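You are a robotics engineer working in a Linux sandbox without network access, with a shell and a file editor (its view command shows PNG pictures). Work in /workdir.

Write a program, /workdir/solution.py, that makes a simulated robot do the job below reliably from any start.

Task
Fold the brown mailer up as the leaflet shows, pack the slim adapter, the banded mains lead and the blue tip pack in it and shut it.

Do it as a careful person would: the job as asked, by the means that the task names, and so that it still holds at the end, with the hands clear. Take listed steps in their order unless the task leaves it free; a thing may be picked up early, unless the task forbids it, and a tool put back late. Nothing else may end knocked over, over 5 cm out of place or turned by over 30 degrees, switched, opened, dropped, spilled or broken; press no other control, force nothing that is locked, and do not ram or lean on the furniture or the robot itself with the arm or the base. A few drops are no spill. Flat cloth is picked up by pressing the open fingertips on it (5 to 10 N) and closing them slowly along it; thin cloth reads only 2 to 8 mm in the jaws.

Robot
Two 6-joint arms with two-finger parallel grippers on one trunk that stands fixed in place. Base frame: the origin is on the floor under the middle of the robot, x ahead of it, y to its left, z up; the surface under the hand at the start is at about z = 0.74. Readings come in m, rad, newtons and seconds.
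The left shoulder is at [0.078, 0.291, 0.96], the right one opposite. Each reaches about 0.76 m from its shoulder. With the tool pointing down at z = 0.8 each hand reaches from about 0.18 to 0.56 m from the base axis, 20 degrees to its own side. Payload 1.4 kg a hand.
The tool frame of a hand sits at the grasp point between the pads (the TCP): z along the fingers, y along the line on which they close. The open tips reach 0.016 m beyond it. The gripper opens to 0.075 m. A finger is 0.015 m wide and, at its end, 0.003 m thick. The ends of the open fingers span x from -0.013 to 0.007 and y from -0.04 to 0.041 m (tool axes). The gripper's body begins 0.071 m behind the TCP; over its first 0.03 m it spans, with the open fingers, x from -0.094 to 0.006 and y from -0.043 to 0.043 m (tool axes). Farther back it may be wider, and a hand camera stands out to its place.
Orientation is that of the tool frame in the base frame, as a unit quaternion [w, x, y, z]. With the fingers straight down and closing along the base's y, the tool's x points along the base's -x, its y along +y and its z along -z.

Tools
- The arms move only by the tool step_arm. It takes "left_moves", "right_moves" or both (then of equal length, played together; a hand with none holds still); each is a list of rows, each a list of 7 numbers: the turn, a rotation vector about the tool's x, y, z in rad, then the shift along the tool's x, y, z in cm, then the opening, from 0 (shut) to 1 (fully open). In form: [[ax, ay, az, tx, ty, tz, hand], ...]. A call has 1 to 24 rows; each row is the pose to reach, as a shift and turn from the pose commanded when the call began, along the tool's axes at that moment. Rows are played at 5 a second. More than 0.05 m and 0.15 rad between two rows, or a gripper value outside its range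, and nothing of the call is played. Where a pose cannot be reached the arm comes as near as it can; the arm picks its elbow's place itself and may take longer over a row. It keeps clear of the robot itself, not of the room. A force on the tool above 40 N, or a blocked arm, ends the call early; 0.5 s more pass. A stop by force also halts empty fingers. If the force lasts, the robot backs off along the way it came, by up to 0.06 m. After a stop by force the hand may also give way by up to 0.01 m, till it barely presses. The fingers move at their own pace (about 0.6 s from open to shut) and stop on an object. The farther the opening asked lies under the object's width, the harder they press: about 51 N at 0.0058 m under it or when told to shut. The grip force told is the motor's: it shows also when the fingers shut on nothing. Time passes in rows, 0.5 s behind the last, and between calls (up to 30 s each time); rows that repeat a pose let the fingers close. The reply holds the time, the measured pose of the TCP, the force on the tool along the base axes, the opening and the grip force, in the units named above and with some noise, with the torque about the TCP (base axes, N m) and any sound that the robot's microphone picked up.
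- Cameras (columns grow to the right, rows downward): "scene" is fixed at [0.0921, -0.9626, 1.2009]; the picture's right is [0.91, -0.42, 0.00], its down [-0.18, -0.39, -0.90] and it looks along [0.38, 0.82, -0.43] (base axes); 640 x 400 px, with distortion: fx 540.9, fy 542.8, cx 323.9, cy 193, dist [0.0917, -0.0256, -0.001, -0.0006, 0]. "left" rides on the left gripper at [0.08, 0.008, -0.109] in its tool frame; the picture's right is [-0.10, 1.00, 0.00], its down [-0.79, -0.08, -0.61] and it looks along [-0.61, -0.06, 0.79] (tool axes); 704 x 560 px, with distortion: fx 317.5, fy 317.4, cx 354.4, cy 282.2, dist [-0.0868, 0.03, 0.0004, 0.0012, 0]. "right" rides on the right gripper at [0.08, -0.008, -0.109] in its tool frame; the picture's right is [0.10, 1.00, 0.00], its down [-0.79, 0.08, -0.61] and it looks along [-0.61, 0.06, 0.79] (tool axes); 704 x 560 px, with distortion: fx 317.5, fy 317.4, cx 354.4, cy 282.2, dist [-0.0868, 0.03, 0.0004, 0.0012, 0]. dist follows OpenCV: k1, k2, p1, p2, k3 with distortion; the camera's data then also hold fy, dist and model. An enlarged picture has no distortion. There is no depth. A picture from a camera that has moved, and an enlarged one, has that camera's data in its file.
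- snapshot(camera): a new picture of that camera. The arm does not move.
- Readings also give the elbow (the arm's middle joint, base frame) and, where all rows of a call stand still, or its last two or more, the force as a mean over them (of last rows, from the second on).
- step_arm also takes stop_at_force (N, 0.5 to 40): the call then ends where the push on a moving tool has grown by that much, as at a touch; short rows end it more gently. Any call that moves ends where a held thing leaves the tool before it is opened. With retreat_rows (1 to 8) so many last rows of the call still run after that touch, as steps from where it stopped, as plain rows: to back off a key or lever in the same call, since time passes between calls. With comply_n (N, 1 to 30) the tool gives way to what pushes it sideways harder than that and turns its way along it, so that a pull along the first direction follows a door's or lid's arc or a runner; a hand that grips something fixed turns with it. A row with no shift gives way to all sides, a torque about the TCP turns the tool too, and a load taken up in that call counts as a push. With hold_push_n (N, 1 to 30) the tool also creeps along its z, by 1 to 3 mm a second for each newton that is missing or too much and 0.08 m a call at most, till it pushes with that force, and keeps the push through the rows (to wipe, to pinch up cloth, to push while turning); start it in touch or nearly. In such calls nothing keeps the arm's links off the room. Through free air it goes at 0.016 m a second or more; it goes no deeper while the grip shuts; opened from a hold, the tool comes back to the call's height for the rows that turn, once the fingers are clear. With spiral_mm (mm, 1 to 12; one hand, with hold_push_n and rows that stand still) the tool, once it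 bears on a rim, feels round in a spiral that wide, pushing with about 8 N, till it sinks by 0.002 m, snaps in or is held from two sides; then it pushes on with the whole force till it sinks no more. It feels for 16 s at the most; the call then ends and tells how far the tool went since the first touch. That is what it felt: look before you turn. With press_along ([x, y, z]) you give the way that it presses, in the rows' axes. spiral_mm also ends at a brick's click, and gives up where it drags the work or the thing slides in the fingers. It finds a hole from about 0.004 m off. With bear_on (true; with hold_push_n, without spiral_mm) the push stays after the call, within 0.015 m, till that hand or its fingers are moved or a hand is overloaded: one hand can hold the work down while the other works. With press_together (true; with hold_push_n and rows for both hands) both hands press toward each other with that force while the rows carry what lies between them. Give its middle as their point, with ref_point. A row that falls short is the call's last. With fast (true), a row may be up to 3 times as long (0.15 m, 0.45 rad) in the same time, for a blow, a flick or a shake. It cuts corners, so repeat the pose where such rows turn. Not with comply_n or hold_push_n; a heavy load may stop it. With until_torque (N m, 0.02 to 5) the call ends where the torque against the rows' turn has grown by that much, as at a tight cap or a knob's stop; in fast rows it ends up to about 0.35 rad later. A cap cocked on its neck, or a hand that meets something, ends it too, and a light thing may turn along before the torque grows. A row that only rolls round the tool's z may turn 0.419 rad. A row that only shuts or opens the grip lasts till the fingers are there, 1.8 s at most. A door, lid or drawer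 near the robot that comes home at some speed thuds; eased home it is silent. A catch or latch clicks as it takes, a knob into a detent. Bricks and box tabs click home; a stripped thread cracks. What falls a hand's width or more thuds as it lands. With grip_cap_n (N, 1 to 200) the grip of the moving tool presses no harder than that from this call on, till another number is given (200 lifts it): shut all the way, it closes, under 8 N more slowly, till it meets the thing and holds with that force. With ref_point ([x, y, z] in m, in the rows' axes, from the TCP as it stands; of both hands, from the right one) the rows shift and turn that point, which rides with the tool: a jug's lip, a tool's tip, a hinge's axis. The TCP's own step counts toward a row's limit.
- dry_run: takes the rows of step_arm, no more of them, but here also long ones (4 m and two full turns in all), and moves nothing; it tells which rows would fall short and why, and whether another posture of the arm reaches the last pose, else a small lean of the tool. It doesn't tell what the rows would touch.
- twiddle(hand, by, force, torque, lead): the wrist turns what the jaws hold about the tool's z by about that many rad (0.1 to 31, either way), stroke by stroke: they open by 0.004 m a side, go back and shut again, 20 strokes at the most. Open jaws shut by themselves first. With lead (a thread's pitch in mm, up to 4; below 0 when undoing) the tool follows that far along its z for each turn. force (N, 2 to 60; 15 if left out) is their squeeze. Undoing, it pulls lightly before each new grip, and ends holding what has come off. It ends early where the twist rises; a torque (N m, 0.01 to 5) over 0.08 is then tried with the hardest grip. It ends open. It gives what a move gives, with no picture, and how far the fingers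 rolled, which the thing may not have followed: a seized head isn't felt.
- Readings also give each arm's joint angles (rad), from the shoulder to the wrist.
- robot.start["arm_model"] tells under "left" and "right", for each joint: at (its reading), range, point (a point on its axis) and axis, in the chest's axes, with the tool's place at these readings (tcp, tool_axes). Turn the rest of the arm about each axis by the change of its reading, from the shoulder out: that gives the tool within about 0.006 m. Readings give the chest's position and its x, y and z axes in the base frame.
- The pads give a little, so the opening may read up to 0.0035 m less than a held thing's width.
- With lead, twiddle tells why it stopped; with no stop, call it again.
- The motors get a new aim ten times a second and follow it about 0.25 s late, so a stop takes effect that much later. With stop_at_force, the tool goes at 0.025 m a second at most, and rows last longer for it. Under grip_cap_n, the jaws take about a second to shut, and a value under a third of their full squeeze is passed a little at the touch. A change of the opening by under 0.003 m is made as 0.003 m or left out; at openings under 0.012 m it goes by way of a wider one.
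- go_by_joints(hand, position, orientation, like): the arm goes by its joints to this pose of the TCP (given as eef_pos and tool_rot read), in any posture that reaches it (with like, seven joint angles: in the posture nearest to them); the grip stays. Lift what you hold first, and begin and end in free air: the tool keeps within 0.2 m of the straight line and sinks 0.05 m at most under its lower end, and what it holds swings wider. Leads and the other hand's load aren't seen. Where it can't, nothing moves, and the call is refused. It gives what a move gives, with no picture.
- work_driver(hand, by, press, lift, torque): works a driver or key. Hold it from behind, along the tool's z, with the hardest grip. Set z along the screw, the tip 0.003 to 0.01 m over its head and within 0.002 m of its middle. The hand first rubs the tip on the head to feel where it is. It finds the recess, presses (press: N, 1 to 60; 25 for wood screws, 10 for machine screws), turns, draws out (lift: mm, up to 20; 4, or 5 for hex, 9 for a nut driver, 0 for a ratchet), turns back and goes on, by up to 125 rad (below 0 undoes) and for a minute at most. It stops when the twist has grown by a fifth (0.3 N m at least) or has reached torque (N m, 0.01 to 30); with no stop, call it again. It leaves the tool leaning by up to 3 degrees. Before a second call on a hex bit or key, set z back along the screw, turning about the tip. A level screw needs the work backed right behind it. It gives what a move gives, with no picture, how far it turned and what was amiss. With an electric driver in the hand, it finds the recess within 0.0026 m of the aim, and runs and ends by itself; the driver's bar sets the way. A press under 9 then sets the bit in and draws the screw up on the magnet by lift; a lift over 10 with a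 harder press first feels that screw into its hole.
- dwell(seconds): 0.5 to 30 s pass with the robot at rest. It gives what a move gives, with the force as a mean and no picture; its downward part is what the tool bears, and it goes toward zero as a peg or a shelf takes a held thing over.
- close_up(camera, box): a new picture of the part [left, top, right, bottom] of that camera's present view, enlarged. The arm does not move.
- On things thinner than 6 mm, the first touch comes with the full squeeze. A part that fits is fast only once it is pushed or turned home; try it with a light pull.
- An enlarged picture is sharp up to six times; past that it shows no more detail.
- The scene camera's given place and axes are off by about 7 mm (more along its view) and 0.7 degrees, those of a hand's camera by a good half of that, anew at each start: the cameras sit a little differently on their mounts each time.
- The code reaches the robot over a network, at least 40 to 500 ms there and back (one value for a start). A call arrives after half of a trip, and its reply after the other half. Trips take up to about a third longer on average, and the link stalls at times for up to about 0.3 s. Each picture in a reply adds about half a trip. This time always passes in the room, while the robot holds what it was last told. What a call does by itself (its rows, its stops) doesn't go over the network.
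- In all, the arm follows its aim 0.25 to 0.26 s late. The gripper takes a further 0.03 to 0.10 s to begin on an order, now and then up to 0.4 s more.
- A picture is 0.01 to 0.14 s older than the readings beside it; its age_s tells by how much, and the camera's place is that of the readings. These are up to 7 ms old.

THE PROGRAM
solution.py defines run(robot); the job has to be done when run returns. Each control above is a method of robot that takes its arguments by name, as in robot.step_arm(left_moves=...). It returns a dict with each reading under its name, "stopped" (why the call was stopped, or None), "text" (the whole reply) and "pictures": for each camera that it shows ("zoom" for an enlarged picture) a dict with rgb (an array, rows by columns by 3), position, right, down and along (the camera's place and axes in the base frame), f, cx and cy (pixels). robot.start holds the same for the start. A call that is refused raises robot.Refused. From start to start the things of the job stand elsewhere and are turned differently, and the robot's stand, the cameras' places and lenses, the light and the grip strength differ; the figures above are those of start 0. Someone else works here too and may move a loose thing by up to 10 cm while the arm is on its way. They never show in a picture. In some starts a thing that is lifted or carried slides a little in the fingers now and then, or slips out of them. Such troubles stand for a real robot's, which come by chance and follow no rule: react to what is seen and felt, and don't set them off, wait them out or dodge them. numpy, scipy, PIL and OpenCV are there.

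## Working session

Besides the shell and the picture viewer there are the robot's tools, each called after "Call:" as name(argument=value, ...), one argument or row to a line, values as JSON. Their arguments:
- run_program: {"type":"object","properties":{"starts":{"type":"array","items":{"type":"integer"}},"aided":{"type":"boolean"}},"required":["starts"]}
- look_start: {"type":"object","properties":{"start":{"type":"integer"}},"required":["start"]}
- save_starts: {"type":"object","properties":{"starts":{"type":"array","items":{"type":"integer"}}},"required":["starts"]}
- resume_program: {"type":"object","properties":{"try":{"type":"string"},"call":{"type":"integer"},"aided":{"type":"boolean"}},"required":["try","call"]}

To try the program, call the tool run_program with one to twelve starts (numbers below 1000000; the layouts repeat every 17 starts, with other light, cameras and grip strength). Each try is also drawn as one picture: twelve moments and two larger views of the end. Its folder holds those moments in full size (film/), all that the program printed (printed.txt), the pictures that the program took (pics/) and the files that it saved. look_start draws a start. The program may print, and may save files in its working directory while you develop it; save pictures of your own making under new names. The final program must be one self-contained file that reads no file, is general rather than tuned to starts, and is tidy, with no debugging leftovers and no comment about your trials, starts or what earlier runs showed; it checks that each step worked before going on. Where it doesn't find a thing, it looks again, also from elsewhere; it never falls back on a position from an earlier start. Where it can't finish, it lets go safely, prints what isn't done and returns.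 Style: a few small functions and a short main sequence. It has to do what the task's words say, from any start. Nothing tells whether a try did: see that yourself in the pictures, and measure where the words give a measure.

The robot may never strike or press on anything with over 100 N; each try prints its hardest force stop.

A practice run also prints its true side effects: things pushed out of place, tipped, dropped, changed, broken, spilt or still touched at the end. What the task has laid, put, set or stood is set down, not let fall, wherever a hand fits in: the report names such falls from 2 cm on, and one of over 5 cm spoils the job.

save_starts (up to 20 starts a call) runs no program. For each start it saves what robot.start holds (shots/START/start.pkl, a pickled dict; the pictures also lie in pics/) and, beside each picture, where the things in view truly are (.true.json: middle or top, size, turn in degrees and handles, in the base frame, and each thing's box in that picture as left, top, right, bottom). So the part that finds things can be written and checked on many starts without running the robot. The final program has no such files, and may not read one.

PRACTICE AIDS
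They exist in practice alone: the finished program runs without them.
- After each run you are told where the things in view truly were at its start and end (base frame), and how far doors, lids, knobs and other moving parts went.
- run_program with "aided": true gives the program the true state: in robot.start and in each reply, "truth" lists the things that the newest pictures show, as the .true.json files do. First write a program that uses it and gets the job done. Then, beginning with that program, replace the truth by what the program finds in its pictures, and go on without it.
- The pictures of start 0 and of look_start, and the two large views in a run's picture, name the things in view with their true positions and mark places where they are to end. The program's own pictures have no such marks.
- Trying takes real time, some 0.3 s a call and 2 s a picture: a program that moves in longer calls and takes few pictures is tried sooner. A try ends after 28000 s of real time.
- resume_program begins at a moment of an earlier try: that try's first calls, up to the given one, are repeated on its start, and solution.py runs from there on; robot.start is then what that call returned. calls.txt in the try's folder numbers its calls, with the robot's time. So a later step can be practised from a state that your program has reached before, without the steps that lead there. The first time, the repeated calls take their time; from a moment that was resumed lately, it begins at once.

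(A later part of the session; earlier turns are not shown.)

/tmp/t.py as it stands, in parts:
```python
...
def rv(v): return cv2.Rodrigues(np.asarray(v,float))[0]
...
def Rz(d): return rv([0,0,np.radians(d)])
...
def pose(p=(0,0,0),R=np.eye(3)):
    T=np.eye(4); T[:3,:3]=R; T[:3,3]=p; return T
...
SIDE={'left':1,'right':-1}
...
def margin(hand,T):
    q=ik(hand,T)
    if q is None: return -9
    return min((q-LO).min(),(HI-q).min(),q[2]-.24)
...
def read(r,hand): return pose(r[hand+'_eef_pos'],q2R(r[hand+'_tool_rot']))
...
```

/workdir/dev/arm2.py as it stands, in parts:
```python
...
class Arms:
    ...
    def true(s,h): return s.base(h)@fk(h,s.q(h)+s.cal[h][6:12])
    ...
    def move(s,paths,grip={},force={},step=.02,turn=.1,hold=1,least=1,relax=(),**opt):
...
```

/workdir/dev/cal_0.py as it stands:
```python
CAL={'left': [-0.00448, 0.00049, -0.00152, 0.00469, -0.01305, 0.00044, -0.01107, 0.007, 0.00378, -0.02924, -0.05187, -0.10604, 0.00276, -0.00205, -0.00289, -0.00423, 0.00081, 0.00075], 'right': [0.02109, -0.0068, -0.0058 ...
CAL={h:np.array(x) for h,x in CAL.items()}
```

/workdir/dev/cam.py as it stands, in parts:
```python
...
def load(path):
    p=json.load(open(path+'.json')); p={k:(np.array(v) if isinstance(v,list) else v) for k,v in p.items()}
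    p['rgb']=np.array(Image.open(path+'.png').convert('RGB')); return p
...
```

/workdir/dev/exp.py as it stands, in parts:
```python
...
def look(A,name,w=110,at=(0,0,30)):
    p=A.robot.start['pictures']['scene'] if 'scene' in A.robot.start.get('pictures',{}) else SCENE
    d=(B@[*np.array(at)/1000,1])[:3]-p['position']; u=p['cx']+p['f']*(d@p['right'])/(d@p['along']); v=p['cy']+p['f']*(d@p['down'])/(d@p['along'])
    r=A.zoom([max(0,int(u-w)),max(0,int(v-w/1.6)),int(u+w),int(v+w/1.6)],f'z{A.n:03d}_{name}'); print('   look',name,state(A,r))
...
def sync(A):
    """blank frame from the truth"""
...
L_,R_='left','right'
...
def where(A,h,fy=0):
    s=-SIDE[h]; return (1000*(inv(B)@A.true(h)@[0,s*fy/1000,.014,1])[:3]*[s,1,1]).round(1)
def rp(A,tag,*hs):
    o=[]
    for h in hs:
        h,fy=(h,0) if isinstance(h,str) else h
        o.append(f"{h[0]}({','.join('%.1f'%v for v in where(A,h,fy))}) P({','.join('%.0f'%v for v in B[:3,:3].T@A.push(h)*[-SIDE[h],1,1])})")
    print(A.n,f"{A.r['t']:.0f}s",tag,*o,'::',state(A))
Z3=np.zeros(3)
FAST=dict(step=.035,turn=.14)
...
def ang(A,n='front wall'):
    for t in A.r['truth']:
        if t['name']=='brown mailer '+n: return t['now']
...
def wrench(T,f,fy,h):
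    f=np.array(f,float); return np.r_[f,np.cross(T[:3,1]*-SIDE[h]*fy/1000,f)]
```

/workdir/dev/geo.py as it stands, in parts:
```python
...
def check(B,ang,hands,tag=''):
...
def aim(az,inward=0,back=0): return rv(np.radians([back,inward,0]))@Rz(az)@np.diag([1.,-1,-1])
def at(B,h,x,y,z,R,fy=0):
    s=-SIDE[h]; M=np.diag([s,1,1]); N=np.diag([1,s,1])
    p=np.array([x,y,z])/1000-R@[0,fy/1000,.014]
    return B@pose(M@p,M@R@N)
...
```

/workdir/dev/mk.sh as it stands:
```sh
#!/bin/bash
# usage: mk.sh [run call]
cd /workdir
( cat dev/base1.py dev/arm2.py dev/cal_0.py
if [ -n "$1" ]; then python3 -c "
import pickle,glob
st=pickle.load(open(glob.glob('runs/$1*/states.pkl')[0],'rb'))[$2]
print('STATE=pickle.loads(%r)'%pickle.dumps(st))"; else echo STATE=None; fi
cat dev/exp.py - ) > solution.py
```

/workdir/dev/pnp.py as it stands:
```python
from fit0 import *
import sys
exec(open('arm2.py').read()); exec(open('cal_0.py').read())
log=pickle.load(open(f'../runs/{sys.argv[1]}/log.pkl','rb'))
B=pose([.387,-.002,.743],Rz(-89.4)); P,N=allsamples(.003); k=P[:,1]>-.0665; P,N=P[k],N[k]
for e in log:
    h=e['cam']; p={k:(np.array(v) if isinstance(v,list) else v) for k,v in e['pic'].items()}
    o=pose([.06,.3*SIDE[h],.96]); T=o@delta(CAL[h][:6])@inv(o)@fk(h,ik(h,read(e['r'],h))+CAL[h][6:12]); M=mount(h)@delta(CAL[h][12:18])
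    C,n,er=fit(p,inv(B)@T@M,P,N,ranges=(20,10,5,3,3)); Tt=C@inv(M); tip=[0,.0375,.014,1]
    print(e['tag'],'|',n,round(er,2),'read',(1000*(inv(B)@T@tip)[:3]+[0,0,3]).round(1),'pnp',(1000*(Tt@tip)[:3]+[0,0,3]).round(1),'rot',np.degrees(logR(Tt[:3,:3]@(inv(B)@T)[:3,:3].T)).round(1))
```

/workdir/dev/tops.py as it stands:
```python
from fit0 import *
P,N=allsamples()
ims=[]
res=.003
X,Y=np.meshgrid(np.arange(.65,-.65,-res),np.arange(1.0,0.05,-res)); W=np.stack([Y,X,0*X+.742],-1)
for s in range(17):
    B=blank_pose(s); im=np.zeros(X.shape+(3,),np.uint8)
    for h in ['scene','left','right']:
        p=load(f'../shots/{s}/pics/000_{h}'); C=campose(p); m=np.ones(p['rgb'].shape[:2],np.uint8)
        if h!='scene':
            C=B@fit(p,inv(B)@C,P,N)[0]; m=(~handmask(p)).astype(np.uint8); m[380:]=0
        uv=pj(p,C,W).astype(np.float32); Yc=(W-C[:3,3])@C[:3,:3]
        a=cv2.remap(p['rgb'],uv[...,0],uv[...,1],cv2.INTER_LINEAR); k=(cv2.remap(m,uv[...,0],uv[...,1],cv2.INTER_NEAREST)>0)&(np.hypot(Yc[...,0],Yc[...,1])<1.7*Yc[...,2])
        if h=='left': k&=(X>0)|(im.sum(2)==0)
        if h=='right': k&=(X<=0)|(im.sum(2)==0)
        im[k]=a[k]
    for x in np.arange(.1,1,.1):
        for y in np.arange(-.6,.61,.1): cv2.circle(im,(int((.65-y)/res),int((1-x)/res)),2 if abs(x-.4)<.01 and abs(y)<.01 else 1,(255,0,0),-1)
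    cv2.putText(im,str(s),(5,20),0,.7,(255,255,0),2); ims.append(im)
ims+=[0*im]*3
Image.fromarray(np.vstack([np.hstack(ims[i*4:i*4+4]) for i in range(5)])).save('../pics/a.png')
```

Call:
resume_program(
  try="034_start0",
  call=32,
  aided=true,
)

```text
start 0: the program ran to its end; ended at 95 s after 19 calls; force stops 0; side effects: sample box is still touched; picture: runs/038_start0/film.png
truly, at the start (base frame, m): brown mailer middle [0.366, -0.027, 0.741], turned -78.0 degrees; slim adapter middle [0.411, 0.278, 0.753], turned -7.0 degrees; brown mailer inside top [0.37, -0.026, 0.743], turned -78.0 degrees; banded mains lead middle [0.544, 0.354, 0.749], turned -165.0 degrees; blue tip pack middle [0.369, -0.336, 0.749], turned -59.0 degrees; brown mailer right front ear middle [0.299, -0.173, 0.741], turned to -0.0 degrees (shut 90.0, open 0.0); brown mailer right outer wall middle [0.395, -0.161, 0.741], turned to 0.0 degrees (shut 90.0, open 0.0); brown mailer front wall middle [0.27, -0.047, 0.741], turned to 0.0 degrees (shut 90.0, open 0.0); brown mailer left inner wall middle [0.321, 0.18, 0.741], turned to 0.0 degrees (shut 90.0, open 0.0); brown mailer left wall top middle [0.328, 0.144, 0.741], turned to 0.0 degrees (shut 90.0, open 0.0); brown mailer right wall top middle [0.403, -0.197, 0.741], turned to 0.0 degrees (shut 90.0, open 0.0); brown mailer left outer wall middle [0.336, 0.108, 0.741], turned to 0.0 degrees (shut 90.0, open 0.0); brown mailer left front ear middle [0.244, 0.079, 0.741], turned to -0.0 degrees (shut 90.0, open 0.0); brown mailer right inner wall middle [0.411, -0.233, 0.741], turned to 0.0 degrees (shut 90.0, open 0.0); brown mailer right back ear middle [0.488, -0.132, 0.741], turned to 0.0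 degrees (shut 90.0, open 0.0); brown mailer left back ear middle [0.433, 0.12, 0.741], turned to 0.0 degrees (shut 90.0, open 0.0)
truly, at the end (base frame, m): brown mailer middle [0.387, -0.003, 0.741], turned -89.0 degrees; slim adapter middle [0.338, 0.4, 0.753], turned -7.0 degrees; brown mailer inside top [0.391, -0.003, 0.743], turned -89.0 degrees; blue tip pack middle [0.369, -0.336, 0.749], turned -59.0 degrees; brown mailer right front ear middle [0.293, -0.133, 0.746], turned to 0.0 degrees (shut 90.0, open 0.0); brown mailer front wall middle [0.29, -0.004, 0.746], turned to 7.5 degrees (shut 90.0, open 0.0); brown mailer left outer wall middle [0.385, 0.135, 0.742], turned to 0.1 degrees (shut 90.0, open 0.0); brown mailer back wall middle [0.485, -0.001, 0.741], turned to 0.0 degrees (shut 90.0, open 0.0); brown mailer left back ear middle [0.482, 0.127, 0.742], turned to 0.1 degrees (shut 90.0, open 0.0); brown mailer right outer wall middle [0.389, -0.14, 0.741], turned to 0.0 degrees (shut 90.0, open 0.0); brown mailer left wall top middle [0.385, 0.172, 0.742], turned to 0.4 degrees (shut 90.0, open 0.0); brown mailer right wall top middle [0.39, -0.177, 0.742], turned to 0.6 degrees (shut 90.0, open 0.0); brown mailer left front ear middle [0.289, 0.125, 0.746], turned to 0.1 degrees (shut 90.0, open 0.0); brown mailer left inner wall middle [0.384, 0.209, 0.742], turned to -0.0 degrees (shut 90.0, open 0.0); brown mailer left lid wing middle [0.581, 0.117, 0.742], turned to 0.0 degrees (shut 90.0, open 0.0); brown mailer right inner wall middle [0.39, -0.214, 0.742], turned to -0.0 degrees (shut 90.0, open 0.0)
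truly, parts that move: brown mailer right front ear turns from 90 (shut) to 0 (open) degrees: -0 at the start, -0 to 0.1 on the way, 0 at the end; brown mailer right outer wall turns from 90 (shut) to 0 (open) degrees: 0 at the start, 0 to 0 on the way, 0 at the end; brown mailer front wall turns from 90 (shut) to 0 (open) degrees: 0 at the start, 0 to 23.9 on the way, 7.5 at the end; brown mailer left inner wall turns from 90 (shut) to 0 (open) degrees: 0 at the start, 0 to 0 on the way, -0 at the end; brown mailer left wall top turns from 90 (shut) to 0 (open) degrees: 0 at the start, 0 to 0.5 on the way, 0.4 at the end; brown mailer right wall top turns from 90 (shut) to 0 (open) degrees: 0 at the start, 0 to 0.6 on the way, 0.6 at the end; brown mailer left outer wall turns from 90 (shut) to 0 (open) degrees: 0 at the start, 0 to 0.1 on the way, 0.1 at the end; brown mailer left front ear turns from 90 (shut) to 0 (open) degrees: -0 at the start, -0 to 0.1 on the way, 0.1 at the end
   B [0.387, -0.002, 0.741] -89.4
35 70s seat r(73.7,-127.1,-1.0) P(-1,9,-7) r(74.2,-52.6,7.6) P(-1,9,-7) :: box -0,0,1 y-89 t0 | Ltop 0 | Rtop 1
     w 0.075 0.4 0.1
36 72s both r(70.2,-132.0,-3.4) P(0,4,-22) r(70.5,-57.0,-1.7) P(0,4,-22) :: box -0,0,1 y-89 t0 | Ltop 0 | Rtop 1
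     w 0.075 0.1 0.3
37 79s grip r(70.4,-131.7,-3.4) P(0,4,-22) r(70.6,-56.7,-1.7) P(0,4,-22) :: box -0,0,1 y-89 t0 | Ltop 0 | Rtop 1
     w 0.0747 11.0 0.4
39 82s a-3 r(70.0,-132.0,2.5) P(0,1,-21) r(70.2,-57.1,-1.8) P(0,1,-21) :: box -0,0,1 y-89 t0 | F 5 | Ltop 0 | Rtop 1
     w 0.0746 10.2 5.3
41 84s a-8 r(70.5,-130.5,8.9) P(0,1,-21) r(70.8,-56.2,-1.6) P(0,1,-21) :: box 1,-0,1 y-89 t0 | F 11 | Ltop 0 | Rtop 1
     w 0.0744 8.4 10.7
43 86s a-14 r(70.8,-128.3,15.8) P(0,1,-21) r(71.1,-55.3,-1.7) P(0,1,-21) :: box 1,-0,1 y-89 t0 | F 17 | Ltop 0 | Rtop 1
     w 0.0738 6.7 17.0
45 89s a-20 r(71.5,-124.9,23.5) P(-0,1,-21) r(71.8,-54.3,-1.6) P(-0,1,-21) :: box 1,-0,1 y-89 t0 | F 24 | Ltop 0 | Rtop 1
     w 0.0735 8.5 23.9
   NOTE 47 ['right hand out of reach, approached as far as the arm can: row 1 (row 1: the arm would meet the other arm; short by 0.005 m and 0.017 rad)']
47 91s a-28 r(71.5,-124.8,23.4) P(-1,5,-18) r(71.8,-54.1,-1.6) P(-1,5,-18) :: box 1,-0,1 y-89 t0 | F 24 | Rtop 1
     w 0.0733 7.7 23.9
49 93s open r(71.7,-124.9,24.3) P(-1,5,-18) r(71.7,-54.5,-1.5) P(-1,5,-18) :: box 1,-0,1 y-89 t0 | F 8 | Rtop 1
     w 0.074 0.1 7.5
   NOTE 50 ['right hand out of reach, approached as far as the arm can: row 1 (row 1: the arm would meet the other arm; short by 0.017 m and 0.052 rad)']
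50 94s unl r(71.8,-124.9,24.4) P(-0,3,29) r(71.8,-54.5,-1.4) P(-0,3,29) :: box 1,-0,1 y-89 t0 | F 8 | Rtop 1
     w 0.0741 0.0 7.5
   look F box 1,-0,1 y-89 t0 | F 8 | Rtop 1
```

```bash
cd /workdir/dev; python3 pnp.py 038_start0
```

```text
grip | 112 0.24 read [  70.3 -131.7   -3.4] pnp [  68.9 -131.6   -1. ] rot [ 0.7 -0.5  0. ]
a-3 5.3 | 105 0.25 read [  69.9 -132.     2.5] pnp [  68.8 -131.7    4.8] rot [ 0.8 -0.8 -0. ]
a-8 10.7 | 97 0.34 read [  70.4 -130.5    8.9] pnp [  68.9 -131.2   11.8] rot [ 0.7 -0.6  0. ]
a-14 17.0 | 83 0.28 read [  70.7 -128.3   15.8] pnp [  69.1 -129.8   20.1] rot [ 0.2 -0.3  0.1]
a-20 23.9 | 78 0.2 read [  71.4 -125.    23.5] pnp [  69.2 -127.3   28.1] rot [ 0.2 -0.3  0.1]
a-28 23.9 | 77 0.24 read [  71.4 -124.9   23.4] pnp [  69.1 -127.3   28.2] rot [ 0.1 -0.3  0.1]
```

```bash
cd /workdir/dev; cat > t3.py <<'EOF'
from geo import *
np.set_printoptions(legacy='1.25')
B=pose([.385,.02,.74],Rz(-90))
L=lambda *a,**k:at(B,'left',*a,**k); R=lambda *a,**k:at(B,'right',*a,**k)
for a in (3,-30,-45,-55): check(B,{'F':max(0,-a+3)},{'right':(R(30,-59,3,aim(0,0,a),fy=-37.5),1)},f'F {a}')
an={'F':87,'RF':88,'LF':88}
for a in (3,-30,-45,-55):
    check(B,{**an,'RB':max(0,3-a*1.2)},{'right':(R(88,92,3,aim(-90,a,0),fy=37.5),1)},f'ear same {a}')
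    check(B,{**an,'RB':max(0,3-a*1.2)},{'left':(L(-88,92,3,aim(-90,-a,0),fy=-37.5),1)},f'ear opp {a}')
an.update(RB=88,LB=88)
for a in (3,-30,-45,-60):
    check(B,{**an,'Rin':max(0,3-a)},{'right':(R(172,0,3,aim(-90,a,0),fy=37.5),1)},f'flap same {a}')
    check(B,{**an,'Rin':max(0,3-a)},{'left':(L(-172,0,3,aim(-90,-a,0),fy=-37.5),1)},f'flap opp {a}')
an.update(B=86,LF=88,Rout=90,Rtop=45,Rin=45)
for b in (30,45):
  hold=(L(100,30,8,aim(-90,0,b)),.05)
  for lam,x,z,d,o in [(60,150,30,70,50),(60,107,30,70,90),(30,106,40,60,90),(10,106,40,45,90),(3,106,30,10,90)]:
    for bk in (15,30):
      check(B,{**an,'Rout':o},{'right':(R(x,-20,z,aim(-90,lam,bk),fy=-d/2),d/75),'left':hold},f'roll {b} {lam} {bk}')
EOF
python3 t3.py; python3 - <<'EOF'
import json,glob
print([ (t['name']) for t in json.load(open('/workdir/shots/0/pics/000_scene.true.json'))['things']])
EOF
python3 tops.py
```

```text
F 3 r: m0.91 base:1/f-0 F:6/f+0; 
F -30 r: m0.19(j4) base:2/f-0 F:6/f+0; 
F -45 r: m-9.00 base:2/f-0 F:7/f-0; 
F -55 r: m-9.00 base:2/f-0 F:6/f-0; 
ear same 3 r: m0.55 B:1/f+0 RB:3/f-0; 
ear opp 3 l: m-9.00 B:1/f+0 RB:3/f-0; 
ear same -30 r: m-9.00 B:1/f+0 RB:6/f-0; 
ear opp -30 l: m0.20(j3) B:1/f+0 RB:6/f-0; 
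ear same -45 r: m-9.00 B:0/f+0; 
ear opp -45 l: m0.76 B:0/f+0; 
ear same -55 r: m-9.00 B:0/f+0; 
ear opp -55 l: m0.72 B:0/f+0; 
flap same 3 r: m0.93 Rout:2/f+0 Rtop:1/f+0 Rin:4/f-0; 
flap opp 3 l: m-9.00 Rout:2/f+0 Rtop:1/f+0 Rin:4/f-0; 
flap same -30 r: m0.49 Rout:2/f+0 Rtop:1/f+0 Rin:5/f-0; 
flap opp -30 l: m0.62 Rout:2/f+0 Rtop:1/f+0 Rin:5/f-0; 
flap same -45 r: m0.17(j4) RF:0/f+4 RB:1/f+4 Rout:1/f+0 Rtop:1/f+0 Rin:6/f+0; 
flap opp -45 l: m0.99 RF:0/f+4 RB:1/f+4 Rout:1/f+0 Rtop:1/f+0 Rin:6/f+0; 
flap same -60 r: m-0.28(j4) RF:0/f+2 RB:0/f+4 Rout:1/f+0 Rtop:1/f+0 Rin:5/f+0; 
flap opp -60 l: m0.82 RF:0/f+2 RB:0/f+4 Rout:1/f+0 Rtop:1/f+0 Rin:5/f+0; 
roll 30 60 15 r: m0.55 Rin:0/f+0; l: m0.92 base:2/f+0 lid:2/f-4 tuck:5/j5 LF:2/f+2 LB:0/f+0 Lout:2/f+0 Lwing:0/f+3; arms 169 body-f+
roll 30 60 30 r: m0.41 Rin:0/f+0; l: m0.92 base:2/f+0 lid:2/f-4 tuck:5/j5 LF:2/f+2 LB:0/f+0 Lout:2/f+0 Lwing:0/f+3; arms 169 body-f+
roll 30 60 15 r: m0.63 RF:2/f-0 Rout:3/f-0; l: m0.92 base:2/f+0 lid:2/f-4 tuck:5/j5 LF:2/f+2 LB:0/f+0 Lout:2/f+0 Lwing:0/f+3; arms 126 body-f+
roll 30 60 30 r: m0.43 RF:1/f-0 Rout:2/f-0; l: m0.92 base:2/f+0 lid:2/f-4 tuck:5/j5 LF:2/f+2 LB:0/f+0 Lout:2/f+0 Lwing:0/f+3; arms 126 body-f+
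roll 30 30 15 r: m0.85 RF:2/f-0 Rout:2/f-0 Rin:0/f+0; l: m0.92 base:2/f+0 lid:2/f-4 tuck:5/j5 LF:2/f+2 LB:0/f+0 Lout:2/f+0 Lwing:0/f+3; arms 109 body-f+
roll 30 30 30 r: m0.59 RF:2/f-0 Rout:2/f-0 Rin:0/f+0; l: m0.92 base:2/f+0 lid:2/f-4 tuck:5/j5 LF:2/f+2 LB:0/f+0 Lout:2/f+0 Lwing:0/f+3; arms 110 body-f+
roll 30 10 15 r: m1.06 RF:2/f-0 Rout:2/f-0 Rtop:6/f-0 Rin:0/f+0; l: m0.92 base:2/f+0 lid:2/f-4 tuck:5/j5 LF:2/f+2 LB:0/f+0 Lout:2/f+0 Lwing:0/f+3; arms 70 j5-j5
roll 30 10 30 r: m0.80 RF:2/f-0 Rout:2/f-0 Rtop:6/f-0 Rin:0/f+0; l: m0.92 base:2/f+0 lid:2/f-4 tuck:5/j5 LF:2/f+2 LB:0/f+0 Lout:2/f+0 Lwing:0/f+3; arms 85 j5-j5
roll 30 3 15 r: m1.09 tuck:6/j5 RF:1/f+1 Rout:2/f-0 Rtop:2/f+1 Rin:0/f+1; l: m0.92 base:2/f+0 lid:2/f-4 tuck:5/j5 LF:2/f+2 LB:0/f+0 Lout:2/f+0 Lwing:0/f+3; arms 61 j5-j5
roll 30 3 30 r: m0.83 RF:1/f+1 Rout:2/f-0 Rtop:0/f+2 Rin:0/f+1; l: m0.92 base:2/f+0 lid:2/f-4 tuck:5/j5 LF:2/f+2 LB:0/f+0 Lout:2/f+0 Lwing:0/f+3; arms 77 j5-j5
roll 45 60 15 r: m0.55 Rin:0/f+0; l: m0.67 low cam 22 base:1/f+0 LF:0/f+1 LB:0/f+0 Lout:1/f+0; arms 169 body-f+
roll 45 60 30 r: m0.41 Rin:0/f+0; l: m0.67 low cam 22 base:1/f+0 LF:0/f+1 LB:0/f+0 Lout:1/f+0; arms 167 body-f+
roll 45 60 15 r: m0.63 RF:2/f-0 Rout:3/f-0; l: m0.67 low cam 22 base:1/f+0 LF:0/f+1 LB:0/f+0 Lout:1/f+0; arms 126 body-f+
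roll 45 60 30 r: m0.43 RF:1/f-0 Rout:2/f-0; l: m0.67 low cam 22 base:1/f+0 LF:0/f+1 LB:0/f+0 Lout:1/f+0; arms 125 body-f+
roll 45 30 15 r: m0.85 RF:2/f-0 Rout:2/f-0 Rin:0/f+0; l: m0.67 low cam 22 base:1/f+0 LF:0/f+1 LB:0/f+0 Lout:1/f+0; arms 108 body-f+
roll 45 30 30 r: m0.59 RF:2/f-0 Rout:2/f-0 Rin:0/f+0; l: m0.67 low cam 22 base:1/f+0 LF:0/f+1 LB:0/f+0 Lout:1/f+0; arms 108 body-f+
roll 45 10 15 r: m1.06 RF:2/f-0 Rout:2/f-0 Rtop:6/f-0 Rin:0/f+0; l: m0.67 low cam 22 base:1/f+0 LF:0/f+1 LB:0/f+0 Lout:1/f+0; arms 90 j5-j5
roll 45 10 30 r: m0.80 RF:2/f-0 Rout:2/f-0 Rtop:6/f-0 Rin:0/f+0; l: m0.67 low cam 22 base:1/f+0 LF:0/f+1 LB:0/f+0 Lout:1/f+0; arms 74 j5-j5
roll 45 3 15 r: m1.09 tuck:6/j5 RF:1/f+1 Rout:2/f-0 Rtop:2/f+1 Rin:0/f+1; l: m0.67 low cam 22 base:1/f+0 LF:0/f+1 LB:0/f+0 Lout:1/f+0; arms 80 j5-j5
roll 45 3 30 r: m0.83 RF:1/f+1 Rout:2/f-0 Rtop:0/f+2 Rin:0/f+1; l: m0.67 low cam 22 base:1/f+0 LF:0/f+1 LB:0/f+0 Lout:1/f+0; arms 62 j5-j5
['brown mailer', 'slim adapter', 'brown mailer inside', 'banded mains lead', 'blue tip pack', 'brown mailer right front ear', 'brown mailer right outer wall', 'brown mailer front wall', 'brown mailer left inner wall', 'brown mailer left wall top', 'brown mailer right wall top', 'brown mailer left outer wall', 'brown mailer left front ear', 'brown mailer right inner wall', 'brown mailer right back ear', 'brown mailer left back ear']
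```

View /workdir/pics/a.png

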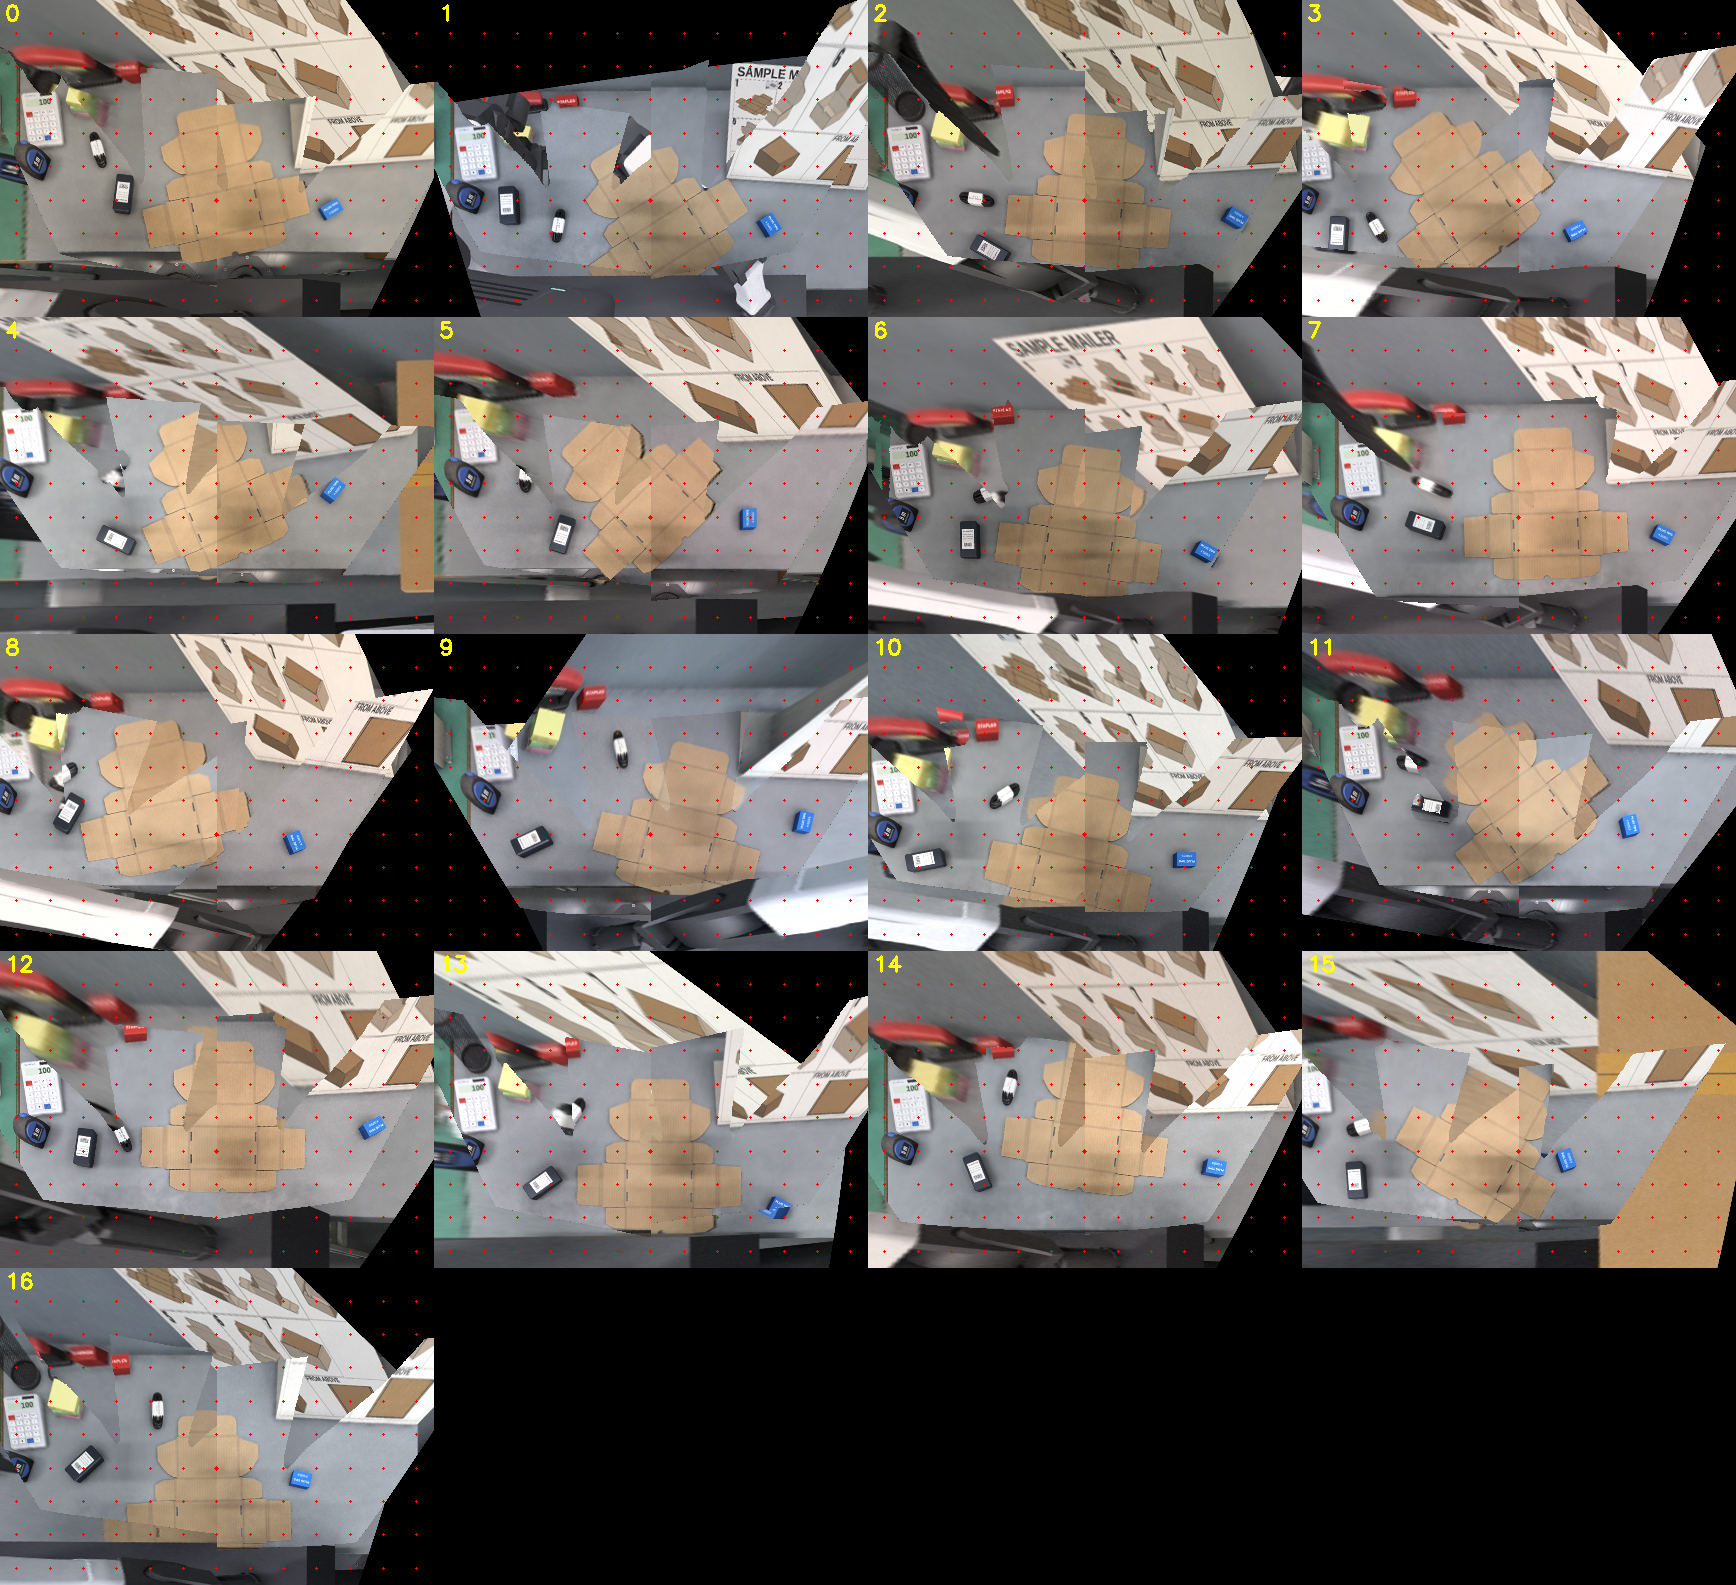

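```bash
cd /workdir/dev; cat > t3.py <<'EOF'
from geo import *
for B in (pose([.385,.02,.74],Rz(-90)),pose([.385,-.02,.74],Rz(-90))):
  R=lambda *a,**k:at(B,'right',*a,**k)
  def P(x,y,d,R0,a):
    d=np.array([*d,0.]); return R(x+71*d[0],y+71*d[1],3,rv(np.radians(a)*np.cross([0,0,1],d))@R0,fy=37.5*np.sign(R0[:,1]@d))
  for x,i in ((30,0),(30,10),(30,20),(70,10)): print('F',x,i,[round(margin('right',P(x,-132,(0,1),aim(0,i,0),a)),2) for a in (-3,25,30,35,40)])
  for b in (10,20,30): print('ear',b,[round(margin('right',P(160,90,(-1,0),aim(-90,0,b),a)),2) for a in (-3,25,30,35,40)])
  for b in (0,10,20): print('flap',b,[round(margin('right',P(244,0,(-1,0),aim(-90,0,b),a)),2) for a in (-3,25,35,45,55)])
EOF
python3 t3.py
cd ..; cat >> dev/exp.py <<'EOF'
def pinch(A,h,x,y,d,R0,top,name,W=22,N=12,gap=4):
    d=np.array([*d,0.]); fy=37.5*np.sign(R0[:,1]@d); x,y=[x,y]+(75-gap)*d[:2]
    P=lambda z,a:at(h,x,y,z,rv(np.radians(a)*np.cross([0,0,1],d))@R0,fy)
    def say(t): print('  ',A.n,name,t,where(A,h,fy),where(A,h,-fy),'w',A.r[h+'_gripper_width'],ang(A,name))
    A.move({h:P(40,-3)},grip={h:1},hold=0,**FAST); A.move({h:P(14,-3)},hold=0); A.move({h:P(1,-3)},step=.006,hold=0)
    A.move({},force={h:[0,0,-14]},least=2,hold=0); say('land')
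    A.move({},grip={h:0},grip_cap_n=N,hold=0); say('grip')
    w=A.r[h+'_gripper_width']; x,y=[x,y]-d[:2]*0; fy*=w/.075
    A.move({h:P(1,-3)},force={h:wrench(P(1,-3),[0,0,-W],fy,h)},least=2,hold=0)
    A.move({h:P(1,top)},turn=.06); say('up')
    A.move({},grip={h:1},force={h:Z3},least=2,hold=0)
    A.move({h:[P(25,top),P(70,0)]},hold=0,**FAST); rp(A,'off',h)
EOF
dev/mk.sh 025 27 <<'EOF'
def main(A):
    park=lambda h:at(h,230,-60,130,aim(-45,10,10))
    A.move({h:park(h) for h in SIDE},**FAST)
    for h in (R_,L_):
        pinch(A,h,244.3,0,(-1,0),aim(-90,0,10),42,h+' inner wall')
        pinch(A,h,160,90,(-1,0),aim(-90,0,25),28,h+' back ear')
        A.move({h:park(h)},**FAST); sync(A)
    pinch(A,R_,35,-132,(0,1),aim(0,10,0),30,'front wall'); look(A,'pinched'); sync(A)
EOF
```

```text
F 30 0 [np.float64(0.91), np.float64(0.32), np.float64(0.19), np.float64(0.05), np.float64(-0.13)]
F 30 10 [np.float64(1.12), np.float64(0.53), np.float64(0.4), np.float64(0.26), np.float64(0.11)]
F 30 20 [np.float64(0.94), np.float64(0.73), np.float64(0.6), np.float64(0.47), np.float64(0.32)]
F 70 10 [np.float64(0.96), np.float64(0.58), np.float64(0.45), np.float64(0.32), np.float64(0.18)]
ear 10 [np.float64(0.89), np.float64(0.32), np.float64(0.14), -9, -9]
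ear 20 [np.float64(1.18), np.float64(0.67), np.float64(0.55), np.float64(0.42), np.float64(0.25)]
ear 30 [np.float64(1.18), np.float64(0.9), np.float64(0.83), np.float64(0.76), np.float64(0.66)]
flap 0 [np.float64(0.94), np.float64(0.58), np.float64(0.39), np.float64(0.17), np.float64(-0.1)]
flap 10 [np.float64(1.01), np.float64(0.82), np.float64(0.63), np.float64(0.41), np.float64(0.15)]
flap 20 [np.float64(0.81), np.float64(0.99), np.float64(0.84), np.float64(0.67), np.float64(0.4)]
F 30 0 [np.float64(1.0), np.float64(0.41), np.float64(0.29), np.float64(0.16), np.float64(0.01)]
F 30 10 [np.float64(0.96), np.float64(0.58), np.float64(0.45), np.float64(0.32), np.float64(0.18)]
F 30 20 [np.float64(0.8), np.float64(0.74), np.float64(0.61), np.float64(0.48), np.float64(0.34)]
F 70 10 [np.float64(0.82), np.float64(0.61), np.float64(0.48), np.float64(0.36), np.float64(0.22)]
ear 10 [np.float64(0.93), np.float64(0.48), np.float64(0.37), np.float64(0.23), np.float64(0.05)]
ear 20 [np.float64(1.23), np.float64(0.81), np.float64(0.71), np.float64(0.61), np.float64(0.48)]
ear 30 [np.float64(1.09), np.float64(0.92), np.float64(0.84), np.float64(0.77), np.float64(0.69)]
flap 0 [np.float64(0.95), np.float64(0.67), np.float64(0.51), np.float64(0.32), np.float64(0.08)]
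flap 10 [np.float64(0.97), np.float64(0.92), np.float64(0.76), np.float64(0.57), np.float64(0.33)]
flap 20 [np.float64(0.76), np.float64(0.97), np.float64(0.84), np.float64(0.7), np.float64(0.58)]
```

Call:
resume_program(
  try="025_start0",
  call=27,
  aided=true,
)

```text
start 0: the program ran to its end; ended at 170 s after 49 calls; force stops 0; side effects: none; picture: runs/039_start0/film.png
truly, at the start (base frame, m): brown mailer middle [0.366, -0.027, 0.741], turned -78.0 degrees; slim adapter middle [0.411, 0.278, 0.753], turned -7.0 degrees; brown mailer inside top [0.37, -0.026, 0.743], turned -78.0 degrees; banded mains lead middle [0.544, 0.354, 0.749], turned -165.0 degrees; blue tip pack middle [0.369, -0.336, 0.749], turned -59.0 degrees; brown mailer right front ear middle [0.299, -0.173, 0.741], turned to -0.0 degrees (shut 90.0, open 0.0); brown mailer right outer wall middle [0.395, -0.161, 0.741], turned to 0.0 degrees (shut 90.0, open 0.0); brown mailer front wall middle [0.27, -0.047, 0.741], turned to 0.0 degrees (shut 90.0, open 0.0); brown mailer left inner wall middle [0.321, 0.18, 0.741], turned to 0.0 degrees (shut 90.0, open 0.0); brown mailer left wall top middle [0.328, 0.144, 0.741], turned to 0.0 degrees (shut 90.0, open 0.0); brown mailer right wall top middle [0.403, -0.197, 0.741], turned to 0.0 degrees (shut 90.0, open 0.0); brown mailer left outer wall middle [0.336, 0.108, 0.741], turned to 0.0 degrees (shut 90.0, open 0.0); brown mailer left front ear middle [0.244, 0.079, 0.741], turned to -0.0 degrees (shut 90.0, open 0.0); brown mailer right inner wall middle [0.411, -0.233, 0.741], turned to 0.0 degrees (shut 90.0, open 0.0); brown mailer right back ear middle [0.488, -0.132, 0.741], turned to 0.0 degrees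 (shut 90.0, open 0.0); brown mailer left back ear middle [0.433, 0.12, 0.741], turned to 0.0 degrees (shut 90.0, open 0.0)
truly, at the end (base frame, m): brown mailer middle [0.381, -0.002, 0.742], turned -89.0 degrees; slim adapter middle [0.338, 0.4, 0.753], turned -7.0 degrees; brown mailer inside top [0.385, -0.002, 0.743], turned -89.0 degrees; banded mains lead middle [0.544, 0.354, 0.749], turned -165.0 degrees; blue tip pack middle [0.369, -0.336, 0.749], turned -59.0 degrees; brown mailer front wall middle [0.283, -0.003, 0.742], turned to 0.0 degrees (shut 90.0, open 0.0); brown mailer right front ear middle [0.286, -0.132, 0.742], turned to 0.1 degrees (shut 90.0, open 0.0); brown mailer left inner wall middle [0.379, 0.208, 0.751], turned to 17.2 degrees (shut 90.0, open 0.0); brown mailer right outer wall middle [0.382, -0.14, 0.742], turned to 0.0 degrees (shut 90.0, open 0.0); brown mailer left wall top middle [0.379, 0.173, 0.742], turned to -0.3 degrees (shut 90.0, open 0.0); brown mailer left front ear middle [0.283, 0.125, 0.742], turned to 0.1 degrees (shut 90.0, open 0.0); brown mailer left outer wall middle [0.38, 0.135, 0.742], turned to 0.0 degrees (shut 90.0, open 0.0); brown mailer right wall top middle [0.383, -0.177, 0.742], turned to -0.0 degrees (shut 90.0, open 0.0); brown mailer back wall middle [0.479, -0.001, 0.742], turned to -0.0 degrees (shut 90.0, open 0.0); brown mailer right inner wall middle [0.383, -0.212, 0.752], turned to 17.8 degrees (shut 90.0, open 0.0); brown mailer right back ear middle [0.479, -0.13, 0.746], turned to 8.8 degrees (shut 90.0, open 0.0)
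truly, parts that move: brown mailer right front ear turns from 90 (shut) to 0 (open) degrees: -0 at the start, -0 to 0.1 on the way, 0.1 at the end; brown mailer right outer wall turns from 90 (shut) to 0 (open) degrees: 0 at the start, -0.1 to 0.1 on the way, 0 at the end; brown mailer front wall turns from 90 (shut) to 0 (open) degrees: 0 at the start, 0 to 0.9 on the way, 0 at the end; brown mailer left inner wall turns from 90 (shut) to 0 (open) degrees: 0 at the start, 0 to 44 on the way, 17.2 at the end; brown mailer left wall top turns from 90 (shut) to 0 (open) degrees: 0 at the start, -0.5 to 0.8 on the way, -0.3 at the end; brown mailer right wall top turns from 90 (shut) to 0 (open) degrees: 0 at the start, -0.5 to 0.6 on the way, -0 at the end; brown mailer left outer wall turns from 90 (shut) to 0 (open) degrees: 0 at the start, -0.1 to 0.1 on the way, 0 at the end; brown mailer left front ear turns from 90 (shut) to 0 (open) degrees: -0 at the start, -0 to 0.1 on the way, 0.1 at the end
   B [0.387, -0.002, 0.742] -89.0
   32 right inner wall land [173.5  -0.8   0. ] [248.4  -1.2  -3.7] w 0.0744 -0.0
   33 right inner wall grip [177.7   0.   -0.8] [252.6  -1.3  -4.1] w 0.0601 0.7
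   35 right inner wall up [177.8   0.1   0.6] [222.   -0.5  41.2] w 0.0599 44.8
37 80s off r(206.2,1.2,69.5) P(-1,0,0) :: box 1,-0,2 y-89 t0 | Rin 18 | Ltop 0
   41 right back ear land [87.6 87.6 -0.5] [162.6  87.3  -3.8] w 0.0746 0.2
   42 right back ear grip [89.9 88.1 -0.8] [164.8  87.   -4.1] w 0.0627 0.2
   44 right back ear up [94.3 85.4 -3.2] [149.2  85.9  27.1] w 0.0563 32.1
46 100s off r(122.0,91.6,69.7) P(-0,1,-1) :: box 0,0,2 y-89 t0 | RBear 9 | Rin 18 | Ltop 0
   B [0.387, -0.002, 0.742] -89.2
   51 left inner wall land [175.   -0.8   3.2] [250.   -1.8   0.2] w 0.0744 -0.0
   52 left inner wall grip [177.3  -0.9   2.4] [252.2  -2.2   0.2] w 0.0644 0.4
   54 left inner wall up [176.6  -2.9   1.9] [224.1  -3.5  45.3] w 0.0624 44.0
56 125s off l(210.4,-2.0,70.0) P(-1,0,-0) :: box 1,-1,2 y-89 t0 | Lin 17 | Rin 18 | RBear 9
   60 left back ear land [91.  88.6  4. ] [166.   88.    1.3] w 0.0747 0.1
   61 left back ear grip [92.1 88.5  3.4] [167.   87.5   0.9] w 0.0634 -0.0
   63 left back ear up [97.2 86.9  2.1] [152.2  86.8  33.6] w 0.055 32.0
65 145s off l(126.8,89.1,69.6) P(-1,1,-2) :: box -1,-1,2 y-89 t0 | LBear 9 | Lin 17 | Rin 18
   B [0.386, -0.001, 0.742] -89.2
   70 front wall land [ 32.  -64.4   1.4] [  32.4 -139.3   -2. ] w 0.0747 0.1
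   71 front wall grip [ 32.8 -68.4   0. ] [  33.4 -143.3   -2.5] w 0.0592 0.0
   73 front wall up [ 34.  -60.2  -9.7] [  34.3 -111.4   20. ] w 0.02 0.0
75 169s off r(36.2,-96.4,70.3) P(-0,1,-0) :: box 1,-5,2 y-89 t0 | Lin 17 | Rin 18 | RBear 9
   look pinched box 1,-5,2 y-89 t0 | Lin 17 | Rin 18 | RBear 9
   B [0.381, -0.002, 0.742] -89.4
```

```bash
cd /workdir; python3 - <<'EOF'
s=open('dev/exp.py').read()
s=s[:s.index('def pinch(')]+'''def pinch(A,h,x,y,d,R0,top,name,W=25,N=8.5,gap=3,lean=3.2):
    d=np.array([*d,0.]); fy=37.5*np.sign(R0[:,1]@d); x,y=[x,y]+(75-gap)*d[:2]
    P=lambda z,a:at(h,x,y,z,rv(np.radians(a)*np.cross([0,0,1],d))@R0,fy)
    def say(t): print('  ',A.n,name,t,where(A,h,fy),where(A,h,-fy),'w',A.r[h+'_gripper_width'],ang(A,name))
    A.move({h:[P(40,-lean),P(14,-lean)]},grip={h:1},hold=0,**FAST); A.move({h:P(2,-lean)},step=.006,hold=0)
    A.move({},force={h:wrench(P(1,-lean),[0,0,-W],fy,h)},least=3,hold=0); say('land')
    A.move({h:P(2,-2)},grip={h:0},grip_cap_n=N,least=4,hold=2); say('grip')
    fy*=A.r[h+'_gripper_width']/.075
    A.move({h:P(2,top)},turn=.06); say('up')
    A.move({},grip={h:1},force={h:Z3},least=2,hold=0)
    A.move({h:[P(25,top),P(70,0)]},hold=0,**FAST); rp(A,'off',h)
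'''
open('dev/exp.py','w').write(s)
EOF
dev/mk.sh 039 28 <<'EOF'
def main(A):
    park=lambda h:at(h,230,-60,130,aim(-45,10,10))
    for h in (R_,L_):
        pinch(A,h,244.3,0,(-1,0),aim(-90,0,12),42,h+' inner wall')
        pinch(A,h,160,90,(-1,0),aim(-90,0,28),36,h+' back ear')
        A.move({h:park(h)},**FAST); sync(A)
    pinch(A,R_,45,-132,(0,1),aim(0,12,0),33,'front wall'); look(A,'pinched'); sync(A)
EOF
```

```text
(no output)
```

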